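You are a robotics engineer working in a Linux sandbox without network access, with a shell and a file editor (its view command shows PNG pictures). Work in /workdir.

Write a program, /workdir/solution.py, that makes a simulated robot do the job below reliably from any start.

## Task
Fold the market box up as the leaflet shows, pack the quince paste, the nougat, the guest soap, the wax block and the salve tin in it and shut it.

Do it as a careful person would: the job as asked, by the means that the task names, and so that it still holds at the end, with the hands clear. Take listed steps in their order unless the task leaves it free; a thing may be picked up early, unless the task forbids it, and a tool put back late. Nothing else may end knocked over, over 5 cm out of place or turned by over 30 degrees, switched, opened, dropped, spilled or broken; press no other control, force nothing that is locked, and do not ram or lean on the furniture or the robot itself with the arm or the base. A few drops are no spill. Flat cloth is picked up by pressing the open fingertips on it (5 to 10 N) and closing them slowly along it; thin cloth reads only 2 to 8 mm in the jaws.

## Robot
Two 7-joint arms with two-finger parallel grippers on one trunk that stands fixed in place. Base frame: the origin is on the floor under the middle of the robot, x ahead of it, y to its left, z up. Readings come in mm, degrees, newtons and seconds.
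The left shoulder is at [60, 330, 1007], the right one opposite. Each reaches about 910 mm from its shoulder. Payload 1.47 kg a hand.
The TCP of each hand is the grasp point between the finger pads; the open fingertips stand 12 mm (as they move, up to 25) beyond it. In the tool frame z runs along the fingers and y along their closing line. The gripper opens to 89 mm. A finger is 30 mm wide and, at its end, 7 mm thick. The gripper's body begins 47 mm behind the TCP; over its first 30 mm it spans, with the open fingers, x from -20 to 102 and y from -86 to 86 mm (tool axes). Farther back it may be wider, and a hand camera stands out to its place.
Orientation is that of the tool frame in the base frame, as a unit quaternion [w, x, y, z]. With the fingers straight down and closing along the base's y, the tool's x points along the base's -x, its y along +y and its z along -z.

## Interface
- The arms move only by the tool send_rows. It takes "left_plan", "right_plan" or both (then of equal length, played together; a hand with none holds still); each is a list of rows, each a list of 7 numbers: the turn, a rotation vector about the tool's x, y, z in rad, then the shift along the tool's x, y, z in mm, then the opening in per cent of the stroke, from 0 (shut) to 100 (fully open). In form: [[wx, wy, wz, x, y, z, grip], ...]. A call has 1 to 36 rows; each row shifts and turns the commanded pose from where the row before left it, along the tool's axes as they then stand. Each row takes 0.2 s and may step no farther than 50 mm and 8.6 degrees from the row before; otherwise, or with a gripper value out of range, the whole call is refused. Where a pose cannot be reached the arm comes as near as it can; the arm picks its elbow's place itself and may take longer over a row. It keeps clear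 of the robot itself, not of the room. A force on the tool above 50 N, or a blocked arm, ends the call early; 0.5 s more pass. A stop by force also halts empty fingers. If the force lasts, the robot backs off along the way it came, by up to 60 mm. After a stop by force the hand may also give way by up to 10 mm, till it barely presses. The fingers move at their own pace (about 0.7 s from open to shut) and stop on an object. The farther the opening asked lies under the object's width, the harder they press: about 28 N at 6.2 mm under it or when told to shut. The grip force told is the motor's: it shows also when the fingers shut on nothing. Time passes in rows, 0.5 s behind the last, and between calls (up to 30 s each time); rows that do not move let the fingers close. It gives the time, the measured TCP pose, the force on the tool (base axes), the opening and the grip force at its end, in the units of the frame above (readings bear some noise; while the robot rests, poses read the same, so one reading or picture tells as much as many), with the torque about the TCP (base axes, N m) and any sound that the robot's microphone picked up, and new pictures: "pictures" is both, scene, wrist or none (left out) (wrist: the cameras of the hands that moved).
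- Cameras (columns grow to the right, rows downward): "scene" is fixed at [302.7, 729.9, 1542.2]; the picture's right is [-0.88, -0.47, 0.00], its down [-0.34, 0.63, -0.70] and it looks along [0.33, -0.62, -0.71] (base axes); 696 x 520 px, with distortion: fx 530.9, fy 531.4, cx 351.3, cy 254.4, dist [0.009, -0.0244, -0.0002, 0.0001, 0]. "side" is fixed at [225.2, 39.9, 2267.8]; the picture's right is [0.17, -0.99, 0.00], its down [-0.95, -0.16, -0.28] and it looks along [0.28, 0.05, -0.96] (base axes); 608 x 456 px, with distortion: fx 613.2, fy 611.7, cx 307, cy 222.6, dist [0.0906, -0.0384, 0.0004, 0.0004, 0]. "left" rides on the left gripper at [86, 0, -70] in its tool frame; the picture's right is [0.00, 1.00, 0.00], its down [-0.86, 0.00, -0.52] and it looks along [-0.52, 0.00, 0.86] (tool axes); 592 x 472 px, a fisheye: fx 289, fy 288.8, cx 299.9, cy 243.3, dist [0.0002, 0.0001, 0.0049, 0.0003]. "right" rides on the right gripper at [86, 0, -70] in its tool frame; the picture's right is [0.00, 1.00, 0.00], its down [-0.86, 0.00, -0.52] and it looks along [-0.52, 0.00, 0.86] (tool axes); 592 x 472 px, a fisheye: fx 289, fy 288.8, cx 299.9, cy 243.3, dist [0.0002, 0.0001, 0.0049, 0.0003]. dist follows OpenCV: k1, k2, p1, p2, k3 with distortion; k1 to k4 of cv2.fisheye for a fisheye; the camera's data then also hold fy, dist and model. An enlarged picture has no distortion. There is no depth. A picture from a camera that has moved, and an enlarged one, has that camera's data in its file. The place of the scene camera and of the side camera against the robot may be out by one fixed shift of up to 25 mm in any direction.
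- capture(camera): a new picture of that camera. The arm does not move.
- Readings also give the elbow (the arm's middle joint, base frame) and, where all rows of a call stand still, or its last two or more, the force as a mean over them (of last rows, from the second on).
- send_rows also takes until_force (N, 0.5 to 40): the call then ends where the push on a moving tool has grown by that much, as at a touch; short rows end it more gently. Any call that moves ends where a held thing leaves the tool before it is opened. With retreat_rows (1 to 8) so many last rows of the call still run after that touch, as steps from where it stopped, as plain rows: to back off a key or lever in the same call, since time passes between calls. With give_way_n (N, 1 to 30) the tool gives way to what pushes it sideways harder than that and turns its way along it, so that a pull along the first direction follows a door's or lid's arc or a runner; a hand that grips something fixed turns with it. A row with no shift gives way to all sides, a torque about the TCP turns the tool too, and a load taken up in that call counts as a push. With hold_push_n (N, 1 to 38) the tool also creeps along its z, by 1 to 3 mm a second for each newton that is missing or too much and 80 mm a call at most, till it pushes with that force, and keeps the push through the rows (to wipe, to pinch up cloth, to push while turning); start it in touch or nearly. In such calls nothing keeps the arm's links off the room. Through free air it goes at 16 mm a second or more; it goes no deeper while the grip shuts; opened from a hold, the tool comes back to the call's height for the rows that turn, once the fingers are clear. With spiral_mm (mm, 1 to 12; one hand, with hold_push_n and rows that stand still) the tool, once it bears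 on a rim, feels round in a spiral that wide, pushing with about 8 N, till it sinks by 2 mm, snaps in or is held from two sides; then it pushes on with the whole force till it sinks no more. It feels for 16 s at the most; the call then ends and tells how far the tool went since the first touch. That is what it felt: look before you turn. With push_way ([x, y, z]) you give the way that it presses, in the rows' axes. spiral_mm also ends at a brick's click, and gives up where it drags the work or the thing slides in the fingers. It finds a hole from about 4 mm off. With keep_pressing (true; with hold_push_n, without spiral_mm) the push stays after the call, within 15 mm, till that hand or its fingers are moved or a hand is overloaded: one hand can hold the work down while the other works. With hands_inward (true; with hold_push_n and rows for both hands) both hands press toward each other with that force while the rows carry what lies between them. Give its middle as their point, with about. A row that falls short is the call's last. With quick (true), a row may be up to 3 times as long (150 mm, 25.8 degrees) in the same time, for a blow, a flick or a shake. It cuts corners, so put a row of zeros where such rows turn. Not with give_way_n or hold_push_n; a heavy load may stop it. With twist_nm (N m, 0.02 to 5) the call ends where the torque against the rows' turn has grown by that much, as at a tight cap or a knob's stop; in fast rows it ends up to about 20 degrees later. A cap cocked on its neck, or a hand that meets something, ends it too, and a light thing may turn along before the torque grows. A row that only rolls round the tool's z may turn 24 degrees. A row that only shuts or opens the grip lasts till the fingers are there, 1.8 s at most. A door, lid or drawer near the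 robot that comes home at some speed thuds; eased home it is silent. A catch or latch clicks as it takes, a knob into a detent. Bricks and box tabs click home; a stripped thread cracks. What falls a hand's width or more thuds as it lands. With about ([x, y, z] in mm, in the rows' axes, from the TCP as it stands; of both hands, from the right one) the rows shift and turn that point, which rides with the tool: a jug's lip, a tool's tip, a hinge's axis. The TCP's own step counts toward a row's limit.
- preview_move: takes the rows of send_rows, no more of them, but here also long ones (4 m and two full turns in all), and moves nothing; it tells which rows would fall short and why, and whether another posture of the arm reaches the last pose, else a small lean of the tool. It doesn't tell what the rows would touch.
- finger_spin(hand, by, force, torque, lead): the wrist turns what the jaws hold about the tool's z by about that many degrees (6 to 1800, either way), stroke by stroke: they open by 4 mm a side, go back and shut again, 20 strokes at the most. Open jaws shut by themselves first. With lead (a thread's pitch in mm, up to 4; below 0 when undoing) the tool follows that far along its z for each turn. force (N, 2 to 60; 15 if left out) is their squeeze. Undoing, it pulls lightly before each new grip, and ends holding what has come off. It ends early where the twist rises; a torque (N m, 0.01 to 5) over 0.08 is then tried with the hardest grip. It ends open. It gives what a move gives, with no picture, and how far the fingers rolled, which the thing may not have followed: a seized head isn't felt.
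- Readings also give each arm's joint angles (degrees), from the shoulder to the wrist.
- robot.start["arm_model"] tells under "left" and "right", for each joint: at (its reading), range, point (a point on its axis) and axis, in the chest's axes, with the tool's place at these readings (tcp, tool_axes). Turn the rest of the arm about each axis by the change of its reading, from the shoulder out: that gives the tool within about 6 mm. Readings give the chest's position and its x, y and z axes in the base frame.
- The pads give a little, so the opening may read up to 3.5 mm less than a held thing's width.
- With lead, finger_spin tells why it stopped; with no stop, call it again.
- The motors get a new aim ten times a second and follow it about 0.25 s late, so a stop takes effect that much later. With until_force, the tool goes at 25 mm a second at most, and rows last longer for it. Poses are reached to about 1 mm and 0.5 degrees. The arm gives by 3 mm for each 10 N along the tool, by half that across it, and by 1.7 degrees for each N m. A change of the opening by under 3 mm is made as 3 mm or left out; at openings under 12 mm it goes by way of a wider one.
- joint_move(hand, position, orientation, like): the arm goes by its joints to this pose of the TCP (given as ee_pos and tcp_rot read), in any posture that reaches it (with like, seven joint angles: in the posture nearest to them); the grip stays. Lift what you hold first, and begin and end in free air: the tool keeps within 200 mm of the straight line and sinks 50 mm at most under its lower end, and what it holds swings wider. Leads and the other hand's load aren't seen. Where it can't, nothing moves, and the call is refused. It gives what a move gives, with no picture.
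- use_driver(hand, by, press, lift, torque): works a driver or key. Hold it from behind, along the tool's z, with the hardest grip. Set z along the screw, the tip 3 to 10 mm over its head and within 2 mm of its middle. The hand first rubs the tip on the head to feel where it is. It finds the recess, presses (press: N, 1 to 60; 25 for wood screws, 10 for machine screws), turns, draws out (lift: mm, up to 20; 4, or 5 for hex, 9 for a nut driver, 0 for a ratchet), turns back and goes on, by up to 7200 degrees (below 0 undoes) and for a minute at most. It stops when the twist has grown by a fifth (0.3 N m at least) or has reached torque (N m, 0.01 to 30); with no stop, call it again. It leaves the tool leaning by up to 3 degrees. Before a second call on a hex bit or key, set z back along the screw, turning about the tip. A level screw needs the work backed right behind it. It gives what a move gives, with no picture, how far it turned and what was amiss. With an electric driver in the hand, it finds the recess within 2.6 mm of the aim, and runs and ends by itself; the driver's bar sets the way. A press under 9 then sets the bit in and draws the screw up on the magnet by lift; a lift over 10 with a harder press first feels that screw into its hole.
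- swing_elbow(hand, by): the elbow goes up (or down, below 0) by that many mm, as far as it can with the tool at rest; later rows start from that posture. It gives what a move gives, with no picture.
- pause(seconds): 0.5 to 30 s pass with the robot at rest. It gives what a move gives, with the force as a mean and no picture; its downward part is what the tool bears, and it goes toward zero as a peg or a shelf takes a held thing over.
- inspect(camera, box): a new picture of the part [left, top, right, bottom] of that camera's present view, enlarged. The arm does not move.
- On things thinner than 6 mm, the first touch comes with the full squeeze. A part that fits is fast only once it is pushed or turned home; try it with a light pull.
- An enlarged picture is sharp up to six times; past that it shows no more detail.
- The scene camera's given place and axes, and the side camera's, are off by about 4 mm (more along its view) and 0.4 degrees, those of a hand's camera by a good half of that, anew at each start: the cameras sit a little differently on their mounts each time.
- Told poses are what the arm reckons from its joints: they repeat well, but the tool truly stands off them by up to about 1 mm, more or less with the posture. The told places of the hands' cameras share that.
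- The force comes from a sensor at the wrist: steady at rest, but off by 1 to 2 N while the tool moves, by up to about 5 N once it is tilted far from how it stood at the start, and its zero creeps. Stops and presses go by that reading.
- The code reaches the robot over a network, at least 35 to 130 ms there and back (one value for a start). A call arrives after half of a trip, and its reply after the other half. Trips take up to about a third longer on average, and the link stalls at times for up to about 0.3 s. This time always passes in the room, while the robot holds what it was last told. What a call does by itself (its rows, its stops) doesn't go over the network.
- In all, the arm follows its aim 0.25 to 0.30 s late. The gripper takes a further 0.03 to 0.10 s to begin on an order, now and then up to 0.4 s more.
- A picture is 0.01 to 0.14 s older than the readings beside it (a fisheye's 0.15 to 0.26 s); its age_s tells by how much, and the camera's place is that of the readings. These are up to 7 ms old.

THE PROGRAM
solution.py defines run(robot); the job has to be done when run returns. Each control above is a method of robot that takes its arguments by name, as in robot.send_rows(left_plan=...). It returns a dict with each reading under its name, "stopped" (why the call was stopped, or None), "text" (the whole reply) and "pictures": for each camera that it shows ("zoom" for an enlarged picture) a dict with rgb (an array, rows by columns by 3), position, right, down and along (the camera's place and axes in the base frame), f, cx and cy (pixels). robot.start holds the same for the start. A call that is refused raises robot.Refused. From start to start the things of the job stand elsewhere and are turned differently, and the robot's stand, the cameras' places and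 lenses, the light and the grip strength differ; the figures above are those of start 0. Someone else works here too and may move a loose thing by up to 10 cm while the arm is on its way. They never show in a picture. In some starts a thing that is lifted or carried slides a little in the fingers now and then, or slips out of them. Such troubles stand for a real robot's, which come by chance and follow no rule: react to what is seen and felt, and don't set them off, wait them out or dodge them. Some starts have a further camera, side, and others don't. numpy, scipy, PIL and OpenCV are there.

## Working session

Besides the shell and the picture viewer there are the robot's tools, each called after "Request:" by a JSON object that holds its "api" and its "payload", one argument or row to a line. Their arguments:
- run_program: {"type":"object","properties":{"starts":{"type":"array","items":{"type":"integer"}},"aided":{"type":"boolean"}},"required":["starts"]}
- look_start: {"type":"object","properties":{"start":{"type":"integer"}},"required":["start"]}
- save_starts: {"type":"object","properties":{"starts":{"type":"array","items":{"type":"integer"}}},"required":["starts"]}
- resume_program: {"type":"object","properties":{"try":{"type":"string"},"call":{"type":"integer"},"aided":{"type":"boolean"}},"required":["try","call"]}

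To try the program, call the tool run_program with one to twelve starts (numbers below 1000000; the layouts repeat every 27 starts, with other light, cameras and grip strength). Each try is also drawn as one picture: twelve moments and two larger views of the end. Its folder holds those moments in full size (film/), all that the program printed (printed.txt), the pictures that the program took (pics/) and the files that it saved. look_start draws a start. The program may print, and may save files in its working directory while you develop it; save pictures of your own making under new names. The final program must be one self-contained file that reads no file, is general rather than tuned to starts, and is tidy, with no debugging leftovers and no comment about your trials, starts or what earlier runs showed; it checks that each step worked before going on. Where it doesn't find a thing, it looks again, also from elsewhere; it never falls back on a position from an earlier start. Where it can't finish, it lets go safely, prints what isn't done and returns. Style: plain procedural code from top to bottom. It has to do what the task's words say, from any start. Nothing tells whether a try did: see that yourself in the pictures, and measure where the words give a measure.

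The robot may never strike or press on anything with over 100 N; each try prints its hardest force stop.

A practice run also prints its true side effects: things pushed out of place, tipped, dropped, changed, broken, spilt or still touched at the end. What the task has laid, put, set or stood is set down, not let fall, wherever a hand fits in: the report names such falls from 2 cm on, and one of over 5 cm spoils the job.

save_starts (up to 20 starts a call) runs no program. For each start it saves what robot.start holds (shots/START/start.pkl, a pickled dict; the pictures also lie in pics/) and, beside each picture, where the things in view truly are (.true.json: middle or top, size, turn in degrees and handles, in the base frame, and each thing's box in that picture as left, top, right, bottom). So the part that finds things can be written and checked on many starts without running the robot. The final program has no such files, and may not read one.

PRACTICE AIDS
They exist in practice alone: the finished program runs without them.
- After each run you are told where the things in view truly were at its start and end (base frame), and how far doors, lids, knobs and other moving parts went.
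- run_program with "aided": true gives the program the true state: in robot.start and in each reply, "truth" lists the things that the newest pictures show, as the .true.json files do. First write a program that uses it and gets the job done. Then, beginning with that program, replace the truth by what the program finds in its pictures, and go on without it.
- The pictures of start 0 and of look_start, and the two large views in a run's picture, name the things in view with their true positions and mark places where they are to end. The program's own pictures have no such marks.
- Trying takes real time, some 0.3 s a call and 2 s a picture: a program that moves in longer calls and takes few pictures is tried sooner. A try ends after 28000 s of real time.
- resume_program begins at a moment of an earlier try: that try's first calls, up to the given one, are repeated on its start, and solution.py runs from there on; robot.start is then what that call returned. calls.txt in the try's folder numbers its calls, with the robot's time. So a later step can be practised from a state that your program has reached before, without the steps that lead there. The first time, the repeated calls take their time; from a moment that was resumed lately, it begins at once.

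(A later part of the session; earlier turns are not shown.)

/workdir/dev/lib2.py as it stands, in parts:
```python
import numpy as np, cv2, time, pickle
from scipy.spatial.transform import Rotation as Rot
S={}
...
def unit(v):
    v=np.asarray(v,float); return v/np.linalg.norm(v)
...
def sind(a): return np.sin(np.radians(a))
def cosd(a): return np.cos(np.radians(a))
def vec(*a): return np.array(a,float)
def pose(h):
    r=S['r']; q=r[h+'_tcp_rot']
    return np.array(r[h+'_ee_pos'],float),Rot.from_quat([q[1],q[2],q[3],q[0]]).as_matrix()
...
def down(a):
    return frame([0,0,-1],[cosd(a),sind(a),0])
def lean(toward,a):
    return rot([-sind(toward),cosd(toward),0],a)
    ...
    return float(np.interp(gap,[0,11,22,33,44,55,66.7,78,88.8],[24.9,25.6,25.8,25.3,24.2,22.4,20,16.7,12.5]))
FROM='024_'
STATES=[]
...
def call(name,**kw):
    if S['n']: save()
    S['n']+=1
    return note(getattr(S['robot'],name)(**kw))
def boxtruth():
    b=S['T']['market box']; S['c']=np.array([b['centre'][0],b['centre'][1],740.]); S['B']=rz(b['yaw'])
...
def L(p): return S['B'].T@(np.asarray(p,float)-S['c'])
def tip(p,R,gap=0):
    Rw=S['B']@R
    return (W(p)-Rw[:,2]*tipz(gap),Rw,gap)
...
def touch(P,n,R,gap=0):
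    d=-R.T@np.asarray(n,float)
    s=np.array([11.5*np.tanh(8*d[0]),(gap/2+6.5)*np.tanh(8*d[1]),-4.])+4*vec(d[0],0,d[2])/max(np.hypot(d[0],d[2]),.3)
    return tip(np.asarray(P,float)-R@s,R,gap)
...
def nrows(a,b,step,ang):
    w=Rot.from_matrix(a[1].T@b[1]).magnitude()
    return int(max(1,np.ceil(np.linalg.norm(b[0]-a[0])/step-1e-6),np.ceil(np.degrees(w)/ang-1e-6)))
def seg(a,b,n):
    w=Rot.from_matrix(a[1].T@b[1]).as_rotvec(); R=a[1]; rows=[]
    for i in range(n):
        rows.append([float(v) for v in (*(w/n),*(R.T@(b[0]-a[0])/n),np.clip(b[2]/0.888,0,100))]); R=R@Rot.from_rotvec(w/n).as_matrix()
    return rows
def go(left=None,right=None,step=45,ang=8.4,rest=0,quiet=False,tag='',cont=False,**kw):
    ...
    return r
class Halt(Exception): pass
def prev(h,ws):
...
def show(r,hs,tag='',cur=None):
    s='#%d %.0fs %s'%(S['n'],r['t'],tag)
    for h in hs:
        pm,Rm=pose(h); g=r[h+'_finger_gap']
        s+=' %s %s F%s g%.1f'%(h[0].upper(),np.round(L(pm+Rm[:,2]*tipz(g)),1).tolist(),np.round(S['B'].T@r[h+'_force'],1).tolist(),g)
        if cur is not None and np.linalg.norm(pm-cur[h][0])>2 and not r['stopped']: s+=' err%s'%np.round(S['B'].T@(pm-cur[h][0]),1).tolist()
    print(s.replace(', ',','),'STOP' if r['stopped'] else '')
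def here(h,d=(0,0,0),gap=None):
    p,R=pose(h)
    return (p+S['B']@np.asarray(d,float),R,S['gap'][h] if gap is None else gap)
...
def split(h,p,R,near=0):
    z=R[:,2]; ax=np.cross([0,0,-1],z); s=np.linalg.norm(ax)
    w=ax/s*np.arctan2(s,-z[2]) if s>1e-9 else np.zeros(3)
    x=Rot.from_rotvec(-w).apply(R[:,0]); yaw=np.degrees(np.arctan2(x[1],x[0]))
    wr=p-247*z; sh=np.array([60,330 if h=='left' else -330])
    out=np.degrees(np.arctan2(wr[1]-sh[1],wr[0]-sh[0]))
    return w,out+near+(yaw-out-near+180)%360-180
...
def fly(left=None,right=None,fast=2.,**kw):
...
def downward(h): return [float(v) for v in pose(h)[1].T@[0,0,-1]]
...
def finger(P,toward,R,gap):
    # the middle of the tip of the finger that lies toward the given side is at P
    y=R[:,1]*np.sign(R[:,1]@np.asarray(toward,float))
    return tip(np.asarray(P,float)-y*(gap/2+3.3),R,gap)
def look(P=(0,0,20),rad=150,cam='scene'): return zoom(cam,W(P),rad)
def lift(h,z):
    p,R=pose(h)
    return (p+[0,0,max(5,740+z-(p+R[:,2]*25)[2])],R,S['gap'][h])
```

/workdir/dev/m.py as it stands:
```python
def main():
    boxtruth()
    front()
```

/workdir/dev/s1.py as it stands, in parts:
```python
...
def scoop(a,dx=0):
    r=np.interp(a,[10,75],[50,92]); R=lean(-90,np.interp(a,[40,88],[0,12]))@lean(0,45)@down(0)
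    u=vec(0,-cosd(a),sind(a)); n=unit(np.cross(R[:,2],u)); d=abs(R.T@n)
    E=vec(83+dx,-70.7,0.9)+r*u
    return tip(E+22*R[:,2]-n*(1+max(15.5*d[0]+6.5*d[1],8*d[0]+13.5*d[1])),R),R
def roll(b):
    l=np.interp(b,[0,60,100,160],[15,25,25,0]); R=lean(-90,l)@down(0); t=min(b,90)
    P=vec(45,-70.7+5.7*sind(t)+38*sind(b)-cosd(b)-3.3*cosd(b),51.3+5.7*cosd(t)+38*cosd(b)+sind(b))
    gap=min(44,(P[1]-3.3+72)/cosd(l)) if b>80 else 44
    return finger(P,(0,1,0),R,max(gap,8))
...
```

```bash
cd /workdir; python3 - <<'E'
s=open('dev/s1.py').read()
a=s.index('def roll')
s=s[:a]+'''def reach(R,n):
    d=R.T@n
    return 11.5*abs(d[0])+3.3*abs(d[1])+4*(np.hypot(d[0],d[2])-d[2])
def roll(b):
    psi=np.interp(b,[95,145],[35,90]); c=vec(cosd(psi),-sind(psi),0); t=min(b,90)
    n=vec(0,cosd(b),-sind(b)); out=np.interp(b,[0,45,68,110,140],[45,18,-2,-2,0])
    P=vec(np.interp(b,[40,70,95,145],[42,34,34,52]),-70.7+5.7*sind(t)+36*sind(b),51.3+5.7*cosd(t)+36*cosd(b))
    l=20
    for i in range(3):
        R=lean(-psi,l)@down(90-psi); C=P-n*(.9+reach(R,n)); K=vec(86.3,-71.3,0)-C
        D=K@c-max(0,K@[sind(psi),cosd(psi),0]-15.5)/np.tan(np.radians(psi))*(b>60)+out
        l=np.clip(np.degrees(np.arctan2(C[2]-34,D)),0,35)
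    return finger(C,-c,R,np.clip(D/cosd(l)-3.3,8,88))
def front():
    up=lambda a,dx=0: scoop(a,dx)[0]
    go(right=[up(a) for a in (40,50,60,70,80,87)]+[roll(-6)],step=30,tag='up',cont=True)
    look((0,-40,30))
    for a,b in ((0,45),(45,75),(75,105),(105,135),(135,165)):
        go(right=[roll(x) for x in np.arange(a+7.5,b+1,7.5)],step=30,tag='roll %d'%b,cont=True)
        look((0,-40,30))
    R=down(0)
    go(right=tip([48,-67.8,14],R,12),cont=True)
    go(right=tip([48,-67.8,14],R,0),rest=2,cont=True,tag='squeeze')
    look((0,-40,30))
    go(right=tip([48,-67.8,14],R,30),rest=1,cont=True)
    go(right=tip([48,-67.8,90],R,30),cont=True)
    look((0,-40,30))
'''
open('dev/s1.py','w').write(s)
s=open('dev/lib2.py').read()
s=s.replace("FROM='024_'","FROM='025_'")
open('dev/lib2.py','w').write(s)
E
cat dev/lib2.py dev/s1.py dev/m.py > solution.py; sed -n 39,44p runs/025_start0/calls.txt
```

```text
39 61.0 s inspect
40 63.2 s send_rows
41 65.6 s send_rows
42 65.7 s inspect
43 68.8 s send_rows
44 68.9 s inspect
```

Request:
{"api": "resume_program", "payload": {
  "try": "025_start0",
  "call": 42,
  "aided": true
}}

```text
start 0: the program ran to its end; ended at 85 s after 18 calls; force stops 0; side effects: market box is still touched; market box left side is still touched; picture: runs/026_start0/film.png
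truly, at the start (base frame, mm): market box middle [598.0, 13.0, 741.0], turned -31.0 degrees; quince paste middle [572.0, -224.0, 750.0], turned 167.0 degrees; market box inside top [599.0, 14.0, 742.0], turned -31.0 degrees; nougat middle [752.0, -178.0, 750.0], turned -158.0 degrees; guest soap middle [674.0, -334.0, 750.0], turned 112.0 degrees; wax block middle [673.0, 368.0, 750.0], turned 31.0 degrees; salve tin middle [662.0, 502.0, 750.0], turned 63.0 degrees; market box left side middle [503.0, 71.0, 741.0], turned to -0.0 degrees (shut 90.0, open 0.0); market box left back ear middle [553.0, 152.0, 741.0], turned to 0.0 degrees (shut 90.0, open 0.0); market box left front ear middle [452.0, -12.0, 741.0], turned to -0.0 degrees (shut 90.0, open 0.0); market box left lid wing middle [611.0, 229.0, 741.0], turned to 0.0 degrees (shut 90.0, open 0.0); market box back wall middle [648.0, 95.0, 741.0], turned to -0.0 degrees (shut 90.0, open 0.0); market box front wall middle [548.0, -69.0, 741.0], turned to -0.0 degrees (shut 90.0, open 0.0); market box lid middle [696.0, 173.0, 741.0], turned to 0.0 degrees (shut 90.0, open 0.0); market box wall top middle [533.0, -93.0, 741.0], turned to -0.0 degrees (shut 90.0, open 0.0); market box inner wall middle [519.0, -117.0, 741.0], turned to -0.0 degrees (shut 90.0, open 0.0)
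truly, at the end (base frame, mm): market box middle [428.0, 39.0, 741.0], turned -90.0 degrees; quince paste middle [572.0, -224.0, 750.0], turned 167.0 degrees; market box inside top [429.0, 39.0, 742.0], turned -90.0 degrees; nougat middle [752.0, -178.0, 750.0], turned -158.0 degrees; guest soap middle [674.0, -334.0, 750.0], turned 112.0 degrees; wax block middle [673.0, 368.0, 750.0], turned 31.0 degrees; salve tin middle [662.0, 502.0, 750.0], turned 63.0 degrees; market box left side middle [428.0, 126.0, 767.0], turned to 89.1 degrees (shut 90.0, open 0.0); market box left back ear middle [496.0, 98.0, 767.0], turned to 88.3 degrees (shut 90.0, open 0.0); market box inner wall middle [347.0, 39.0, 801.0], turned to 35.7 degrees (shut 90.0, open 0.0); market box right front ear middle [358.0, -27.0, 774.0], turned to 87.2 degrees (shut 90.0, open 0.0); market box left front ear middle [360.0, 97.0, 767.0], turned to 89.5 degrees (shut 90.0, open 0.0); market box wall top middle [327.0, 39.0, 784.0], turned to 55.7 degrees (shut 90.0, open 0.0); market box back wall middle [524.0, 39.0, 741.0], turned to 0.0 degrees (shut 90.0, open 0.0); market box front wall middle [341.0, 39.0, 761.0], turned to 51.5 degrees (shut 90.0, open 0.0); market box right side middle [427.0, -55.0, 765.0], turned to 71.1 degrees (shut 90.0, open 0.0)
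truly, parts that move: market box left side turns from 90 (shut) to 0 (open) degrees: -0 at the start, -0 to 90.2 on the way, 89.1 at the end; market box left back ear turns from 90 (shut) to 0 (open) degrees: 0 at the start, 0 to 88.3 on the way, 88.3 at the end; market box left front ear turns from 90 (shut) to 0 (open) degrees: -0 at the start, -0 to 99.4 on the way, 89.5 at the end; market box left lid wing turns from 90 (shut) to 0 (open) degrees: 0 at the start, 0 to 0 on the way, 0 at the end; market box back wall turns from 90 (shut) to 0 (open) degrees: -0 at the start, -0.7 to 0.1 on the way, 0 at the end; market box front wall turns from 90 (shut) to 0 (open) degrees: -0 at the start, -1.7 to 90.8 on the way, 51.5 at the end; market box lid turns from 90 (shut) to 0 (open) degrees: 0 at the start, 0 to 0 on the way, 0 at the end; market box wall top turns from 90 (shut) to 0 (open) degrees: -0 at the start, -0.2 to 98.6 on the way, 55.7 at the end
resumed at 33 -0.1
#34 69s up R [73.0,-111.9,65.0] F[0.2,-0.5,0.5] g83.3 
    box [428.0, 39.0, 741.0] -89.0 tilt 0 ls=89 lbe=88 lfe=90 fw=82 wt=4 iw=4 rfe=90 rs=71
#36 71s roll 45 R [71.1,-68.8,60.9] F[1.2,-2.0,1.8] g80.7 
    box [428.0, 39.0, 741.0] -89.0 tilt 0 ls=89 lbe=88 lfe=99 fw=91 wt=30 iw=14 rfe=100 rs=71
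#38 73s roll 75 R [62.7,-52.8,47.6] F[1.6,-3.2,1.1] g68.8 err[1.3,-1.9,-2.0] 
    box [431.0, 38.0, 741.0] -87.0 tilt 0 ls=89 lbe=88 lfe=97 fw=91 wt=62 iw=13 rfe=110 rs=81
#40 75s roll 105 R [58.5,-51.2,44.7] F[0.6,-0.5,3.7] g61.6 STOP
    >> stopped in row 5 (right hand): the held thing left the tool; the commanded pose is now the measured one
    box [432.0, 38.0, 741.0] -87.0 tilt 0 ls=90 lbe=88 lfe=95 fw=91 wt=80 iw=13 rfe=102 rs=88
#42 78s roll 135 R [48.0,-50.9,38.5] F[-1.3,3.1,7.2] g36.8 err[-4.1,5.5,9.1] 
    box [432.0, 38.0, 741.0] -87.0 tilt 0 ls=90 lbe=88 lfe=91 fw=90 wt=99 iw=21 rfe=93 rs=92
#44 80s roll 165 R [49.0,-57.2,24.9] F[0.4,3.3,7.4] g17.7 err[-2.7,5.7,7.3] 
    box [431.0, 38.0, 741.0] -87.0 tilt 0 ls=90 lbe=88 lfe=90 fw=89 wt=98 iw=63 rfe=90 rs=91
#46 81s  R [46.1,-60.1,24.4] F[4.6,3.3,13.7] g16.8 err[-1.8,7.3,10.5] 
#47 82s squeeze R [45.6,-60.5,24.4] F[4.0,1.7,15.6] g16.3 err[-2.3,6.9,11.2] 
    box [429.0, 39.0, 741.0] -89.0 tilt 1 ls=90 lbe=88 lfe=90 bw=-1 fw=89 wt=97 iw=64 rfe=90 rs=91
#49 84s  R [46.1,-65.2,18.3] F[-0.3,2.2,2.3] g29.9 err[-1.6,2.4,4.3] 
#50 85s  R [47.3,-67.3,92.8] F[0.3,-0.1,-0.3] g29.7 err[-0.5,0.5,2.8] 
    box [428.0, 39.0, 741.0] -90.0 tilt 0 ls=89 lbe=88 lfe=90 fw=52 wt=56 iw=36 rfe=87 rs=71
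wall 117 sim 85
```

```bash
cd /workdir; python3 - <<'E'
s=open('dev/lib2.py').read()
a=s.index('def go('); b=s.index('class Halt')
s=s[:a]+'''def between(a,b,n):
    w=Rot.from_matrix(a[1].T@b[1]).as_rotvec()
    return [(a[0]+(b[0]-a[0])*s,a[1]@Rot.from_rotvec(w*s).as_matrix(),b[2]) for s in np.arange(1,n+1)/n]
def go(left=None,right=None,step=45,ang=8.4,rest=0,quiet=False,tag='',cont=False,**kw):
    P={h:(w if isinstance(w,list) else [w]) for h,w in (('left',left),('right',right)) if w is not None}
    while True:
        cur={h:S['aim'][h] if cont and h in S['aim'] else (*pose(h),S['gap'][h]) for h in P}; way={h:[cur[h]] for h in P}
        for i in range(max(len(w) for w in P.values())):
            nx={h:w[min(i,len(w)-1)] for h,w in P.items()}
            n=max(nrows(cur[h],nx[h],step,ang) for h in P)
            for h in P: way[h]+=between(cur[h],nx[h],n)
            cur=nx
        for h in P: way[h]+=[cur[h]]*rest
        N=len(way[h])-1; n=min(N,36)
        r=call('send_rows',**{h+'_plan':[seg(a,b,1)[0] for a,b in zip(way[h][:n],way[h][1:])] for h in P},**kw)
        for h in P: S['gap'][h]=way[h][n][2]; S['aim'][h]=way[h][n]
        if r['stopped']:
            for h in P: S['aim'].pop(h)
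            if 'left the tool' not in r['stopped']: break
            n=int(re.search(r'row (\\d+)',r['text']).group(1)); print('    (again from row %d)'%n)
            if n==N: n-=1
        elif n==N or 'out of reach' in r['text']: break
        P={h:way[h][n+1:] for h in P}; rest=0; cont=True
    if not quiet: show(r,list(P),tag,cur)
    extra=[l for l in r['text'].split('\\n') if not l.startswith(('t:','left_','right_','chest','left joints','right joints'))]
    if extra and not (r['stopped'] and 'as much as was asked' in r['stopped'] and len(extra)==1): print('    >>',' | '.join(extra)[:300])
    if 'passed its limit' in r['text'] or 'out of reach' in r['text'] and not S.get('lenient'): raise Halt()
    return r
'''+s[b:]
s=s.replace("import numpy as np, cv2, time, pickle","import numpy as np, cv2, time, pickle, re")
open('dev/lib2.py','w').write(s)
s=open('dev/s1.py').read()
s=s.replace("[45,18,-2,-2,0])","[45,16,-5,-4,0])")
s=s.replace("    P=vec(np.interp(b,[40,70,95,145],[42,34,34,52]),-70.7+5.7*sind(t)+36*sind(b),51.3+5.7*cosd(t)+36*cosd(b))","    r=np.interp(b,[100,150],[36,46])\n    P=vec(np.interp(b,[40,70,95,145],[42,34,34,52]),-70.7+5.7*sind(t)+r*sind(b),51.3+5.7*cosd(t)+r*cosd(b))")
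a=s.index('    for a,b in ((0,45)')
s=s[:a]+'''    for a,b in ((0,75),(75,105),(105,150)):
        go(right=[roll(x) for x in np.arange(a+7.5,b+1,7.5)],step=30,tag='roll %d'%b,cont=True)
        look((0,-40,30))
    R=down(0)
    def at(g,z): return tip([48,-71.8+g/2,z],R,g)
    go(right=[at(25,9),at(22,9),at(19,10),at(16,11.5),at(13,13)],cont=True,tag='close')
    look((0,-40,30))
    go(right=tip([48,-67.8,14],R,0),rest=2,cont=True,tag='squeeze')
    look((0,-40,30))
    go(right=tip([48,-67.8,14],R,30),rest=1,cont=True)
    go(right=tip([48,-67.8,90],R,30),cont=True)
    look((0,-40,30))
'''
open('dev/s1.py','w').write(s)
E
cat dev/lib2.py dev/s1.py dev/m.py > solution.py
```

```text
(no output)
```

Request:
{"api": "resume_program", "payload": {
  "try": "025_start0",
  "call": 42,
  "aided": true
}}

```text
start 0: the program ran to its end; ended at 84 s after 16 calls; force stops 0; side effects: market box is still touched; market box inner is still touched; market box left side is still touched; picture: runs/027_start0/film.png
truly, at the start (base frame, mm): market box middle [598.0, 13.0, 741.0], turned -31.0 degrees; quince paste middle [572.0, -224.0, 750.0], turned 167.0 degrees; market box inside top [599.0, 14.0, 742.0], turned -31.0 degrees; nougat middle [752.0, -178.0, 750.0], turned -158.0 degrees; guest soap middle [674.0, -334.0, 750.0], turned 112.0 degrees; wax block middle [673.0, 368.0, 750.0], turned 31.0 degrees; salve tin middle [662.0, 502.0, 750.0], turned 63.0 degrees; market box left side middle [503.0, 71.0, 741.0], turned to -0.0 degrees (shut 90.0, open 0.0); market box left back ear middle [553.0, 152.0, 741.0], turned to 0.0 degrees (shut 90.0, open 0.0); market box left front ear middle [452.0, -12.0, 741.0], turned to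 -0.0 degrees (shut 90.0, open 0.0); market box left lid wing middle [611.0, 229.0, 741.0], turned to 0.0 degrees (shut 90.0, open 0.0); market box back wall middle [648.0, 95.0, 741.0], turned to -0.0 degrees (shut 90.0, open 0.0); market box front wall middle [548.0, -69.0, 741.0], turned to -0.0 degrees (shut 90.0, open 0.0); market box lid middle [696.0, 173.0, 741.0], turned to 0.0 degrees (shut 90.0, open 0.0); market box wall top middle [533.0, -93.0, 741.0], turned to -0.0 degrees (shut 90.0, open 0.0); market box inner wall middle [519.0, -117.0, 741.0], turned to -0.0 degrees (shut 90.0, open 0.0)
truly, at the end (base frame, mm): market box middle [430.0, 38.0, 741.0], turned -88.0 degrees; quince paste middle [572.0, -224.0, 750.0], turned 167.0 degrees; market box inside top [432.0, 39.0, 742.0], turned -88.0 degrees; nougat middle [752.0, -178.0, 750.0], turned -158.0 degrees; guest soap middle [674.0, -334.0, 750.0], turned 112.0 degrees; wax block middle [673.0, 368.0, 750.0], turned 31.0 degrees; salve tin middle [662.0, 502.0, 750.0], turned 63.0 degrees; market box left side middle [427.0, 125.0, 767.0], turned to 89.6 degrees (shut 90.0, open 0.0); market box left back ear middle [497.0, 99.0, 766.0], turned to 88.3 degrees (shut 90.0, open 0.0); market box inner wall middle [340.0, 36.0, 811.0], turned to 1.5 degrees (shut 90.0, open 0.0); market box right front ear middle [365.0, -30.0, 774.0], turned to 90.8 degrees (shut 90.0, open 0.0); market box wall top middle [331.0, 35.0, 785.0], turned to 53.6 degrees (shut 90.0, open 0.0); market box left front ear middle [360.0, 93.0, 767.0], turned to 89.5 degrees (shut 90.0, open 0.0); market box back wall middle [526.0, 42.0, 741.0], turned to 0.0 degrees (shut 90.0, open 0.0); market box front wall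 middle [345.0, 36.0, 762.0], turned to 53.9 degrees (shut 90.0, open 0.0); market box right side middle [433.0, -56.0, 765.0], turned to 71.1 degrees (shut 90.0, open 0.0)
truly, parts that move: market box left side turns from 90 (shut) to 0 (open) degrees: -0 at the start, -0 to 89.7 on the way, 89.6 at the end; market box left back ear turns from 90 (shut) to 0 (open) degrees: 0 at the start, 0 to 88.3 on the way, 88.3 at the end; market box left front ear turns from 90 (shut) to 0 (open) degrees: -0 at the start, -0 to 126.5 on the way, 89.5 at the end; market box left lid wing turns from 90 (shut) to 0 (open) degrees: 0 at the start, 0 to 0 on the way, 0 at the end; market box back wall turns from 90 (shut) to 0 (open) degrees: -0 at the start, -0.4 to 0.1 on the way, 0 at the end; market box front wall turns from 90 (shut) to 0 (open) degrees: -0 at the start, -1.7 to 91.4 on the way, 53.9 at the end; market box lid turns from 90 (shut) to 0 (open) degrees: 0 at the start, 0 to 0 on the way, 0 at the end; market box wall top turns from 90 (shut) to 0 (open) degrees: -0 at the start, -0.2 to 93.8 on the way, 53.6 at the end
resumed at 33 -0.1
#34 69s up R [73.1,-111.8,65.3] F[0.4,-0.4,0.7] g83.5 
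    box [428.0, 39.0, 741.0] -89.0 tilt 0 ls=89 lbe=88 lfe=90 fw=82 wt=4 iw=4 rfe=90 rs=71
#36 72s roll 75 R [62.6,-52.4,48.4] F[4.0,-5.7,2.5] g66.7 err[2.4,-2.3,-1.2] 
    box [430.0, 39.0, 741.0] -88.0 tilt 0 ls=89 lbe=88 lfe=112 fw=91 wt=61 iw=13 rfe=128 rs=68
#38 75s roll 105 R [60.2,-50.6,45.7] F[4.1,-5.0,13.9] g61.2 err[0.4,0.6,5.5] 
    box [431.0, 38.0, 741.0] -87.0 tilt 0 ls=89 lbe=88 lfe=126 fw=91 wt=81 iw=8 rfe=155 rs=86
#40 77s roll 150 R [50.7,-55.2,19.8] F[2.0,-2.3,13.5] g35.2 err[-1.2,1.5,6.1] 
    box [431.0, 38.0, 741.0] -87.0 tilt 0 ls=89 lbe=88 lfe=90 fw=90 wt=83 iw=5 rfe=142 rs=85
#42 79s close R [49.3,-60.3,17.2] F[5.0,3.8,9.9] g33.6 err[1.3,4.7,3.8] 
    box [431.0, 38.0, 741.0] -88.0 tilt 0 ls=90 lbe=88 lfe=90 fw=86 wt=91 iw=6 rfe=143 rs=92
#44 80s squeeze R [49.1,-63.3,17.1] F[3.4,3.7,7.5] g33.6 err[1.1,4.2,3.4] 
    box [430.0, 38.0, 741.0] -88.0 tilt 0 ls=90 lbe=88 lfe=90 fw=83 wt=93 iw=7 rfe=140 rs=92
    (again from row 2)
#47 83s  R [48.3,-64.3,17.3] F[5.1,0.6,10.9] g34.5 err[0.3,3.4,3.0] 
#48 84s  R [48.6,-67.4,87.5] F[0.2,-0.1,-0.4] g30.8 err[0.4,0.5,-2.5] 
    box [430.0, 38.0, 741.0] -88.0 tilt 0 ls=90 lbe=88 lfe=90 fw=54 wt=54 iw=2 rfe=91 rs=71
wall 97 sim 84
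```

```bash
cd /workdir; python3 - <<'E'
s=open('dev/s1.py').read()
s=s.replace("psi=np.interp(b,[95,145],[35,90])","psi=np.interp(b,[0,40,60,75,95,145],[20,2,12,24,35,90])")
s=s.replace("out=np.interp(b,[0,45,68,110,140],[45,16,-5,-4,0])","out=np.interp(b,[0,38,60,110,140],[30,20,-2.5,-2,0])")
s=s.replace("for a,b in ((0,75),(75,105),(105,150)):","for a,b in ((0,60),(60,82.5),(82.5,105),(105,150)):")
open('dev/s1.py','w').write(s)
E
cat dev/lib2.py dev/s1.py dev/m.py > solution.py
```

```text
(no output)
```

Request:
{"api": "resume_program", "payload": {
  "try": "025_start0",
  "call": 42,
  "aided": true
}}

```text
start 0: the program ran to its end; ended at 85 s after 19 calls; force stops 0; side effects: market box is still touched; market box left side is still touched; picture: runs/028_start0/film.png
truly, at the start (base frame, mm): market box middle [598.0, 13.0, 741.0], turned -31.0 degrees; quince paste middle [572.0, -224.0, 750.0], turned 167.0 degrees; market box inside top [599.0, 14.0, 742.0], turned -31.0 degrees; nougat middle [752.0, -178.0, 750.0], turned -158.0 degrees; guest soap middle [674.0, -334.0, 750.0], turned 112.0 degrees; wax block middle [673.0, 368.0, 750.0], turned 31.0 degrees; salve tin middle [662.0, 502.0, 750.0], turned 63.0 degrees; market box left side middle [503.0, 71.0, 741.0], turned to -0.0 degrees (shut 90.0, open 0.0); market box left back ear middle [553.0, 152.0, 741.0], turned to 0.0 degrees (shut 90.0, open 0.0); market box left front ear middle [452.0, -12.0, 741.0], turned to -0.0 degrees (shut 90.0, open 0.0); market box left lid wing middle [611.0, 229.0, 741.0], turned to 0.0 degrees (shut 90.0, open 0.0); market box back wall middle [648.0, 95.0, 741.0], turned to -0.0 degrees (shut 90.0, open 0.0);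 market box front wall middle [548.0, -69.0, 741.0], turned to -0.0 degrees (shut 90.0, open 0.0); market box lid middle [696.0, 173.0, 741.0], turned to 0.0 degrees (shut 90.0, open 0.0); market box wall top middle [533.0, -93.0, 741.0], turned to -0.0 degrees (shut 90.0, open 0.0); market box inner wall middle [519.0, -117.0, 741.0], turned to -0.0 degrees (shut 90.0, open 0.0)
truly, at the end (base frame, mm): market box middle [426.0, 39.0, 741.0], turned -91.0 degrees; quince paste middle [572.0, -224.0, 750.0], turned 167.0 degrees; market box inside top [428.0, 39.0, 742.0], turned -91.0 degrees; nougat middle [752.0, -178.0, 750.0], turned -158.0 degrees; guest soap middle [674.0, -334.0, 750.0], turned 112.0 degrees; wax block middle [673.0, 368.0, 750.0], turned 31.0 degrees; salve tin middle [662.0, 502.0, 750.0], turned 63.0 degrees; market box left side middle [427.0, 126.0, 767.0], turned to 89.6 degrees (shut 90.0, open 0.0); market box left back ear middle [496.0, 98.0, 767.0], turned to 88.3 degrees (shut 90.0, open 0.0); market box wall top middle [358.0, 40.0, 792.0], turned to 80.1 degrees (shut 90.0, open 0.0); market box right front ear middle [358.0, -17.0, 767.0], turned to 89.6 degrees (shut 90.0, open 0.0); market box left front ear middle [359.0, 97.0, 767.0], turned to 89.6 degrees (shut 90.0, open 0.0); market box back wall middle [522.0, 38.0, 741.0], turned to 0.0 degrees (shut 90.0, open 0.0); market box inner wall middle [362.0, 40.0, 768.0], turned to 98.9 degrees (shut 90.0, open 0.0); market box front wall middle [356.0, 40.0, 767.0], turned to 89.5 degrees (shut 90.0, open 0.0); market box right side middle [426.0, -47.0, 767.0], turned to 88.7 degrees (shut 90.0, open 0.0)
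truly, parts that move: market box left side turns from 90 (shut) to 0 (open) degrees: -0 at the start, -0 to 90 on the way, 89.6 at the end; market box left back ear turns from 90 (shut) to 0 (open) degrees: 0 at the start, 0 to 88.3 on the way, 88.3 at the end; market box left front ear turns from 90 (shut) to 0 (open) degrees: -0 at the start, -0 to 93.2 on the way, 89.6 at the end; market box left lid wing turns from 90 (shut) to 0 (open) degrees: 0 at the start, 0 to 0 on the way, 0 at the end; market box back wall turns from 90 (shut) to 0 (open) degrees: -0 at the start, -0 to 0.1 on the way, 0 at the end; market box front wall turns from 90 (shut) to 0 (open) degrees: -0 at the start, -1.7 to 90.6 on the way, 89.5 at the end; market box lid turns from 90 (shut) to 0 (open) degrees: 0 at the start, 0 to 0 on the way, 0 at the end; market box wall top turns from 90 (shut) to 0 (open) degrees: -0 at the start, -0.2 to 99.7 on the way, 80.1 at the end
resumed at 33 -0.1
#34 69s up R [74.4,-103.7,66.3] F[0.5,-0.7,0.2] g76.4 
    box [429.0, 39.0, 741.0] -89.0 tilt 0 ls=89 lbe=88 lfe=90 fw=81 wt=4 iw=4 rfe=90 rs=71
#36 72s roll 60 R [67.4,-45.2,59.5] F[6.8,-3.0,4.4] g60.7 err[3.5,-0.4,-0.4] 
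    box [429.0, 39.0, 741.0] -89.0 tilt 0 ls=89 lbe=88 lfe=93 fw=91 wt=46 iw=14 rfe=93 rs=90
#38 73s roll 82 R [66.4,-44.1,45.0] F[4.9,0.6,2.7] g64.9 err[3.0,1.4,-1.3] 
    box [428.0, 39.0, 741.0] -89.0 tilt 0 ls=90 lbe=88 lfe=90 fw=90 wt=74 iw=11 rfe=91 rs=88
    (again from row 4)
#41 76s roll 105 R [63.6,-52.0,39.3] F[6.7,-1.5,4.5] g60.5 err[2.9,-0.0,-0.3] 
    box [426.0, 40.0, 741.0] -90.0 tilt 0 ls=90 lbe=88 lfe=90 fw=90 wt=96 iw=9 rfe=91 rs=90
    (again from row 9)
#44 79s roll 150 R [51.8,-56.0,14.6] F[-1.3,1.9,0.8] g29.7 
    box [428.0, 39.0, 741.0] -90.0 tilt 0 ls=90 lbe=88 lfe=90 fw=90 wt=99 iw=50 rfe=90 rs=90
#46 82s close R [49.0,-65.1,11.9] F[1.2,2.5,-1.9] g14.7 
    box [426.0, 40.0, 741.0] -91.0 tilt 0 ls=90 lbe=88 lfe=90 fw=89 wt=78 iw=93 rfe=90 rs=88
#48 83s squeeze R [48.9,-68.4,12.8] F[2.6,0.5,-1.7] g8.1 
    box [426.0, 40.0, 741.0] -91.0 tilt 0 ls=90 lbe=88 lfe=90 fw=90 wt=72 iw=108 rfe=90 rs=89
#50 84s  R [48.1,-67.8,14.3] F[0.2,-0.0,-0.1] g29.9 
#51 85s  R [48.1,-68.1,89.8] F[0.3,0.1,0.1] g29.9 
    box [426.0, 39.0, 741.0] -91.0 tilt 0 ls=90 lbe=88 lfe=90 fw=90 wt=80 iw=99 rfe=90 rs=89
wall 101 sim 85
```

```bash
cd /workdir; cat > dev/s2.py <<'E'
def prism(E,u,R,side,depth=22):
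    n=unit(np.cross(R[:,2],u)); n*=np.sign(n@side); d=abs(R.T@n)
    return tip(E+depth*R[:,2]-n*(1+max(15.5*d[0]+6.5*d[1],8*d[0]+13.5*d[1])),R)
def seat():
    R=down(0)
    go(right=[tip([48,-68,75],R,0),tip([10,-68,60],R,0)],rest=1)
    r=go(right=tip([10,-68,42],R,0),step=4,until_force=15,tag='seat')
    print(r['text'][:1500]); print([k for k in r])
    look((0,-40,30))
    go(right=tip([10,-68,90],R,0))
    look((0,-40,30))
def lid_edge(a,dx=0):
    R=lean(0,42)@down(180); u=vec(0,cosd(a),sind(a))
    return prism(vec(125+dx,70.7,0.9)+125*u,u,R,vec(0,-sind(a),cosd(a)),18)
def back_up():
    Rp=lean(-90,35)@down(90)
    go(left=[here('left',(-3,0,8)),tip([-84,20,24],Rp,30),tip([-86.3,20,24],Rp,30)],right=[lift('right',120)])
    go(left=tip([-86.3,20,24],Rp,0),rest=3,tag='pinch')
    fly(right=tip([160,190,70],lid_edge(0)[1]))
    go(left=tip([-86.3,20,64],Rp,0),tag='lift')
    look((0,100,30),220)
    go(right=[lid_edge(14,45),lid_edge(14)],step=30)
    go(left=tip([-86.3,20,23],Rp,0),tag='down',step=20)
    look((0,100,30),220)
    go(right=[lid_edge(a) for a in range(20,89,11)],step=30,tag='back')
    look((0,100,30),220)
    go(right=[lid_edge(a) for a in (75,60,45,30,20)],step=35)
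    look((0,100,30),220)
def on_lid(a,sg,r=135):
    R=lean(90+90*sg,18)@down(90+90*sg); u=vec(0,cosd(a),sind(a)); n=vec(0,-sind(a),cosd(a))
    return touch(vec(-15*sg,70.7,0.9)+r*u+n,n,R)
def press_lid(h,sg,a0,r=135):
    go(**{h:[on_lid(a,sg,r) for a in np.linspace(a0,0,int(a0/8)+2)]},step=20,tag='lid down')
    go(**{h:here(h)},rest=3,hold_push_n=22,keep_pressing=True,push_way=downward(h),tag='hold')
def flap_edge(a,dx=0):
    R=lean(0,42)@down(180); u=vec(0,cosd(a),sind(a))
    return prism(vec(69+dx,253.7,0.9)+32*u,u,R,vec(0,-sind(a),cosd(a)),16)
def flap_in():
    Rp=lean(-90,35)@down(90)
    w=flap_edge(0); p=L(w[0]+w[1][:,2]*24.9); under=tip([p[0]+6,283,12],lean(0,42)@down(180))
    go(left=tip([-86.3,20,24],Rp,40),right=tip([150,240,25],lean(0,42)@down(180)),rest=1)
    go(right=under,tag='under')
    fly(left=[tip([-86.3,0,110],Rp,40),on_lid(55,1)])
    look((0,150,30),220)
    press_lid('left',1,48)
    look((0,150,30),220)
    go(right=[flap_edge(a) for a in range(55,100,10)],step=20,tag='flap')
    look((0,150,30),220)
    go(right=[flap_edge(60),flap_edge(45,90)],step=30)
    look((0,150,30),220)
def wing_in(sg):
    h,o=('left','right') if sg<0 else ('right','left')
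    out=90-90*sg
    def R_(a): return lean(out,np.interp(a,[60,150],[40,8]))@down(np.interp(a,[50,120],[180-out,90]))
    def arc(a,r=33):
        u=vec(sg*cosd(a),0,sind(a)); n=vec(sg*sind(a),0,-cosd(a))
        return touch(vec(sg*82,195,1)+r*u+n,n,R_(a))
    go(**{o:[here(o,(0,0,6)),on_lid(8,sg),on_lid(18,sg)],h:tip([sg*160,195,30],R_(0))},step=25)
    go(**{h:[tip([sg*150,195,11],R_(0)),tip([sg*116,195,11],R_(0))]},tag='under')
    look((0,150,30),220)
    press_lid(o,sg,16)
    look((0,150,30),220)
    go(**{h:[arc(a) for a in range(50,171,12)]},step=30,tag='wing')
    go(**{h:here(h,(0,0,-20))},step=4,until_force=15,tag='flat')
    look((0,150,30),220)
    go(**{h:[arc(a) for a in (160,140,120,100)]+[tip([sg*110,195,80],R_(150))]})
    look((0,150,30),220)
E
cat > dev/m.py <<'E'
def main():
    boxtruth()
    seat(); back_up(); flap_in(); wing_in(1)
E
sed -i "s/^FROM=.*/FROM='028_'/" dev/lib2.py; cat dev/lib2.py dev/s1.py dev/s2.py dev/m.py > solution.py; tail -2 runs/028_start0/calls.txt
```

```text
60 85.0 s send_rows
61 85.1 s inspect
```

Request:
{"api": "resume_program", "payload": {
  "try": "028_start0",
  "call": 61,
  "aided": true
}}

```text
start 0: the program ran to its end; ended at 89 s after 5 calls; force stops 0; side effects: market box is still touched; market box left side is still touched; picture: runs/029_start0/film.png
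truly, at the start (base frame, mm): market box middle [598.0, 13.0, 741.0], turned -31.0 degrees; quince paste middle [572.0, -224.0, 750.0], turned 167.0 degrees; market box inside top [599.0, 14.0, 742.0], turned -31.0 degrees; nougat middle [752.0, -178.0, 750.0], turned -158.0 degrees; guest soap middle [674.0, -334.0, 750.0], turned 112.0 degrees; wax block middle [673.0, 368.0, 750.0], turned 31.0 degrees; salve tin middle [662.0, 502.0, 750.0], turned 63.0 degrees; market box left side middle [503.0, 71.0, 741.0], turned to -0.0 degrees (shut 90.0, open 0.0); market box left back ear middle [553.0, 152.0, 741.0], turned to 0.0 degrees (shut 90.0, open 0.0); market box left front ear middle [452.0, -12.0, 741.0], turned to -0.0 degrees (shut 90.0, open 0.0); market box left lid wing middle [611.0, 229.0, 741.0], turned to 0.0 degrees (shut 90.0, open 0.0); market box back wall middle [648.0, 95.0, 741.0], turned to -0.0 degrees (shut 90.0, open 0.0); market box front wall middle [548.0, -69.0, 741.0], turned to -0.0 degrees (shut 90.0, open 0.0); market box lid middle [696.0, 173.0, 741.0], turned to 0.0 degrees (shut 90.0, open 0.0); market box wall top middle [533.0, -93.0, 741.0], turned to -0.0 degrees (shut 90.0, open 0.0); market box inner wall middle [519.0, -117.0, 741.0], turned to -0.0 degrees (shut 90.0, open 0.0)
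truly, at the end (base frame, mm): market box middle [427.0, 39.0, 741.0], turned -91.0 degrees; quince paste middle [572.0, -224.0, 750.0], turned 167.0 degrees; market box inside top [428.0, 39.0, 742.0], turned -91.0 degrees; nougat middle [752.0, -178.0, 750.0], turned -158.0 degrees; guest soap middle [674.0, -334.0, 750.0], turned 112.0 degrees; wax block middle [673.0, 368.0, 750.0], turned 31.0 degrees; salve tin middle [662.0, 502.0, 750.0], turned 63.0 degrees; market box left side middle [427.0, 126.0, 767.0], turned to 89.6 degrees (shut 90.0, open 0.0); market box left back ear middle [496.0, 97.0, 767.0], turned to 88.3 degrees (shut 90.0, open 0.0); market box wall top middle [358.0, 40.0, 792.0], turned to 85.3 degrees (shut 90.0, open 0.0); market box inner wall middle [362.0, 40.0, 767.0], turned to 93.9 degrees (shut 90.0, open 0.0); market box front wall middle [356.0, 40.0, 767.0], turned to 89.5 degrees (shut 90.0, open 0.0); market box right front ear middle [358.0, -17.0, 767.0], turned to 89.6 degrees (shut 90.0, open 0.0); market box left front ear middle [359.0, 97.0, 767.0], turned to 89.6 degrees (shut 90.0, open 0.0); market box back wall middle [522.0, 38.0, 741.0], turned to 0.0 degrees (shut 90.0, open 0.0); market box right side middle [426.0, -47.0, 767.0], turned to 89.0 degrees (shut 90.0, open 0.0)
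truly, parts that move: market box left side turns from 90 (shut) to 0 (open) degrees: -0 at the start, -0 to 90 on the way, 89.6 at the end; market box left back ear turns from 90 (shut) to 0 (open) degrees: 0 at the start, 0 to 88.3 on the way, 88.3 at the end; market box left front ear turns from 90 (shut) to 0 (open) degrees: -0 at the start, -0 to 93.2 on the way, 89.6 at the end; market box left lid wing turns from 90 (shut) to 0 (open) degrees: 0 at the start, 0 to 0 on the way, 0 at the end; market box back wall turns from 90 (shut) to 0 (open) degrees: -0 at the start, -0 to 0.1 on the way, 0 at the end; market box front wall turns from 90 (shut) to 0 (open) degrees: -0 at the start, -1.7 to 90.6 on the way, 89.5 at the end; market box lid turns from 90 (shut) to 0 (open) degrees: 0 at the start, 0 to 0 on the way, 0 at the end; market box wall top turns from 90 (shut) to 0 (open) degrees: -0 at the start, -0.2 to 99.7 on the way, 85.3 at the end
resumed at 52 -0.1
#53 86s  R [9.7,-68.9,59.1] F[0.5,0.1,0.0] g0.0 
#54 88s seat R [10.1,-67.3,52.8] F[1.0,-0.5,2.2] g0.0 STOP
    >> heard: click, click | stopped in row 5 (right hand): the force on the tool changed by as much as was asked; the commanded pose now lies on the row's line, as far along as the tool got
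t: 88.0
left_ee_pos: [454.3, 104.8, 763.2]
left_tcp_rot: [-0.001, 1.0, 0.009, 0.002]
left_force: [-3.9, 5.1, 30.7]
left_still pressing with: 30
left_ft_torque: [0.58, 0.38, 0.02]
left_finger_gap: 46.7
left_gripper_force: 7.8
left_joint angles: [35.7, 18.3, -5.7, 132.2, 3.2, 29.6, 28.5]
left_elbow: [177.9, 251.9, 1269.0]
right_ee_pos: [358.6, 30.0, 817.7]
right_tcp_rot: [0.0, -0.699, 0.715, 0.001]
right_force: [-0.5, -1.0, 2.2]
right_ft_torque: [0.02, -0.01, 0.0]
right_finger_gap: 0.0
right_gripper_force: 22.8
right_joint angles: [66.1, 13.3, -16.0, 128.1, 6.0, 39.3, 137.2]
right_elbow: [119.9, -229.0, 1281.0]
right joints allow a turn about the tool's z of: [40.0, -360.0]
chest position: [-0.7, 0.0, 1007.0]
chest axes: [[1.0, 0.0, 0.0006], [0.0, 1.0, 0.0], [-0.0006, 0.0, 1.0]]
heard: click, click
stopped in row 5 (right hand): the force on the tool changed by as much as was asked; the commanded pose now lies on the row's line, as far along as the tool got
['stopped', 'text', 't', 'left_ee_pos', 'left_tcp_rot', 'left_force', 'left_still pressing with', 'left_ft_torque', 'left_finger_gap', 'left_gripper_force', 'left_joint angles', 'left_elbow', 'right_ee_pos', 'right_tcp_rot', 'right_force', 'right_ft_torque', 'right_finger_gap', 'right_gripper_force', 'right_joint angles', 'right_elbow', "right joints allow a turn about the tool's z of", 'chest position', 'chest axes', 'heard', 'stopped in row 5 (right hand)', 'truth', 'pictures']
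    box [427.0, 39.0, 741.0] -91.0 tilt 0 ls=90 lbe=88 lfe=90 fw=90 wt=85 iw=94 rfe=90 rs=89
#56 89s  R [11.3,-68.5,81.0] F[-0.0,0.4,-0.1] g0.0 err[1.3,-0.5,-9.0] 
    >> right hand out of reach, approached as far as the arm can: row 1 (row 1: the arm would meet the other arm; short by 8.0 mm and 0.0 degrees)
HALT
    box [427.0, 39.0, 741.0] -91.0 tilt 0 ls=90 lbe=88 lfe=90 fw=90 wt=85 iw=94 rfe=90 rs=89
wall 20 sim 89
```

```bash
cd /workdir; python3 - <<'E'
s=open('dev/s2.py').read()
a=s.index('def seat'); b=s.index('def lid_edge')
s=s[:a]+'''def seat():
    R=lean(-45,12)@down(0)
    go(right=[tip([40,-68,80],R,0),tip([30,-68,62],R,0)],rest=1)
    r=go(right=tip([30,-68,44],R,0),step=4,until_force=15,tag='seat')
    go(right=tip([50,-75,90],R,0))
'''+s[b:]
open('dev/s2.py','w').write(s)
E
cat dev/lib2.py dev/s1.py dev/s2.py dev/m.py > solution.py
```

```text
(no output)
```

Request:
{"api": "resume_program", "payload": {
  "try": "028_start0",
  "call": 61,
  "aided": true
}}

```text
start 0: the program ran to its end; ended at 107 s after 18 calls; force stops 0; side effects: none; picture: runs/030_start0/film.png
truly, at the start (base frame, mm): market box middle [598.0, 13.0, 741.0], turned -31.0 degrees; quince paste middle [572.0, -224.0, 750.0], turned 167.0 degrees; market box inside top [599.0, 14.0, 742.0], turned -31.0 degrees; nougat middle [752.0, -178.0, 750.0], turned -158.0 degrees; guest soap middle [674.0, -334.0, 750.0], turned 112.0 degrees; wax block middle [673.0, 368.0, 750.0], turned 31.0 degrees; salve tin middle [662.0, 502.0, 750.0], turned 63.0 degrees; market box left side middle [503.0, 71.0, 741.0], turned to -0.0 degrees (shut 90.0, open 0.0); market box left back ear middle [553.0, 152.0, 741.0], turned to 0.0 degrees (shut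 90.0, open 0.0); market box left front ear middle [452.0, -12.0, 741.0], turned to -0.0 degrees (shut 90.0, open 0.0); market box left lid wing middle [611.0, 229.0, 741.0], turned to 0.0 degrees (shut 90.0, open 0.0); market box back wall middle [648.0, 95.0, 741.0], turned to -0.0 degrees (shut 90.0, open 0.0); market box front wall middle [548.0, -69.0, 741.0], turned to -0.0 degrees (shut 90.0, open 0.0); market box lid middle [696.0, 173.0, 741.0], turned to 0.0 degrees (shut 90.0, open 0.0); market box wall top middle [533.0, -93.0, 741.0], turned to -0.0 degrees (shut 90.0, open 0.0); market box inner wall middle [519.0, -117.0, 741.0], turned to -0.0 degrees (shut 90.0, open 0.0)
truly, at the end (base frame, mm): market box middle [425.0, 39.0, 741.0], turned -90.0 degrees; quince paste middle [572.0, -224.0, 750.0], turned 167.0 degrees; market box inside top [426.0, 39.0, 742.0], turned -90.0 degrees; nougat middle [752.0, -178.0, 750.0], turned -158.0 degrees; guest soap middle [674.0, -334.0, 750.0], turned 112.0 degrees; wax block middle [673.0, 368.0, 750.0], turned 31.0 degrees; salve tin middle [662.0, 502.0, 750.0], turned 63.0 degrees; market box left side middle [426.0, 124.0, 767.0], turned to 91.5 degrees (shut 90.0, open 0.0); market box right lid wing middle [604.0, -64.0, 791.0], turned to 1.4 degrees (shut 90.0, open 0.0); market box left back ear middle [494.0, 96.0, 766.0], turned to 88.4 degrees (shut 90.0, open 0.0); market box left front ear middle [358.0, 96.0, 766.0], turned to 89.6 degrees (shut 90.0, open 0.0); market box inner wall middle [360.0, 39.0, 767.0], turned to 94.6 degrees (shut 90.0, open 0.0); market box wall top middle [357.0, 39.0, 792.0], turned to 84.5 degrees (shut 90.0, open 0.0); market box front wall middle [354.0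, 39.0, 767.0], turned to 89.5 degrees (shut 90.0, open 0.0); market box back wall middle [519.0, 38.0, 752.0], turned to 24.7 degrees (shut 90.0, open 0.0); market box lid middle [602.0, 37.0, 790.0], turned to -0.4 degrees (shut 90.0, open 0.0)
truly, parts that move: market box left side turns from 90 (shut) to 0 (open) degrees: -0 at the start, -0 to 91.5 on the way, 91.5 at the end; market box left back ear turns from 90 (shut) to 0 (open) degrees: 0 at the start, 0 to 89.2 on the way, 88.4 at the end; market box left front ear turns from 90 (shut) to 0 (open) degrees: -0 at the start, -0 to 89.6 on the way, 89.6 at the end; market box left lid wing turns from 90 (shut) to 0 (open) degrees: 0 at the start, 0 to 0 on the way, 0 at the end; market box back wall turns from 90 (shut) to 0 (open) degrees: -0 at the start, -2.1 to 75 on the way, 24.7 at the end; market box front wall turns from 90 (shut) to 0 (open) degrees: -0 at the start, -0 to 89.5 on the way, 89.5 at the end; market box lid turns from 90 (shut) to 0 (open) degrees: 0 at the start, -0.7 to 3.9 on the way, -0.4 at the end; market box wall top turns from 90 (shut) to 0 (open) degrees: -0 at the start, -0 to 84.5 on the way, 84.5 at the end
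resumed at 52 -0.1
#53 86s  R [30.7,-68.2,61.5] F[0.2,0.1,0.1] g0.0 
#54 88s seat R [30.0,-68.2,54.6] F[1.7,-0.7,3.7] g0.0 STOP
    >> heard: click, click | stopped in row 5 (right hand): the force on the tool changed by as much as was asked; the commanded pose now lies on the row's line, as far along as the tool got
#55 89s  R [50.3,-75.1,88.5] F[-0.0,0.1,0.1] g0.0 
    (again from row 4)
#57 92s  L [-86.3,20.8,23.4] F[0.4,-0.9,-1.7] g28.8 R [50.4,-75.0,120.1] F[0.1,0.1,0.1] g0.0 
#58 94s pinch L [-87.0,19.8,23.7] F[0.4,-1.0,-1.6] g2.3 
#59 96s  R [159.3,189.3,71.0] F[0.1,-0.1,0.5] g0.0 
#60 97s lift L [-87.1,20.2,63.9] F[-0.1,-0.5,-2.2] g2.3 
    box [423.0, 40.0, 782.0] -91.0 tilt 0 ls=90 lbe=88 lfe=90 bw=-2 fw=90 wt=84 iw=95 rbe=90
#62 100s  R [128.0,195.6,9.9] F[4.6,-0.0,7.0] g0.0 err[2.5,0.8,3.4] 
#63 102s down L [-86.3,20.8,23.7] F[0.1,-0.8,-1.4] g2.3 
    box [426.0, 38.0, 744.0] -90.0 tilt 1 ls=91 lbe=88 lfe=90 bw=8 fw=90 l=4 wt=84 iw=95 rlw=3
#65 104s back R [114.8,94.4,107.5] F[5.3,0.9,-0.6] g0.0 err[0.7,-0.3,-3.7] 
    box [425.0, 40.0, 746.0] -91.0 tilt 3 ls=92 lbe=89 lfe=90 bw=75 fw=90 wt=84 iw=95 rlw=10
#67 106s  R [123.4,192.6,18.8] F[0.1,-0.2,-0.3] g0.0 err[-2.2,0.3,-0.1] 
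    box [425.0, 38.0, 743.0] -91.0 tilt 1 ls=92 lbe=88 lfe=90 bw=25 fw=90 wt=84 iw=95 rlw=1
#69 107s  L [-86.1,20.6,23.7] F[0.6,-0.7,-1.6] g40.0 R [132.6,208.4,20.6] F[0.2,-0.2,-0.4] g0.0 err[-17.4,-31.5,-4.4] 
    >> right hand out of reach, approached as far as the arm can: row 1 (row 1: the arm is stretched; short by 8.0 mm and 0.0 degrees)
HALT
    box [425.0, 39.0, 741.0] -90.0 tilt 0 ls=92 lbe=88 lfe=90 bw=25 fw=90 wt=84 iw=95 rlw=1
wall 93 sim 107
```

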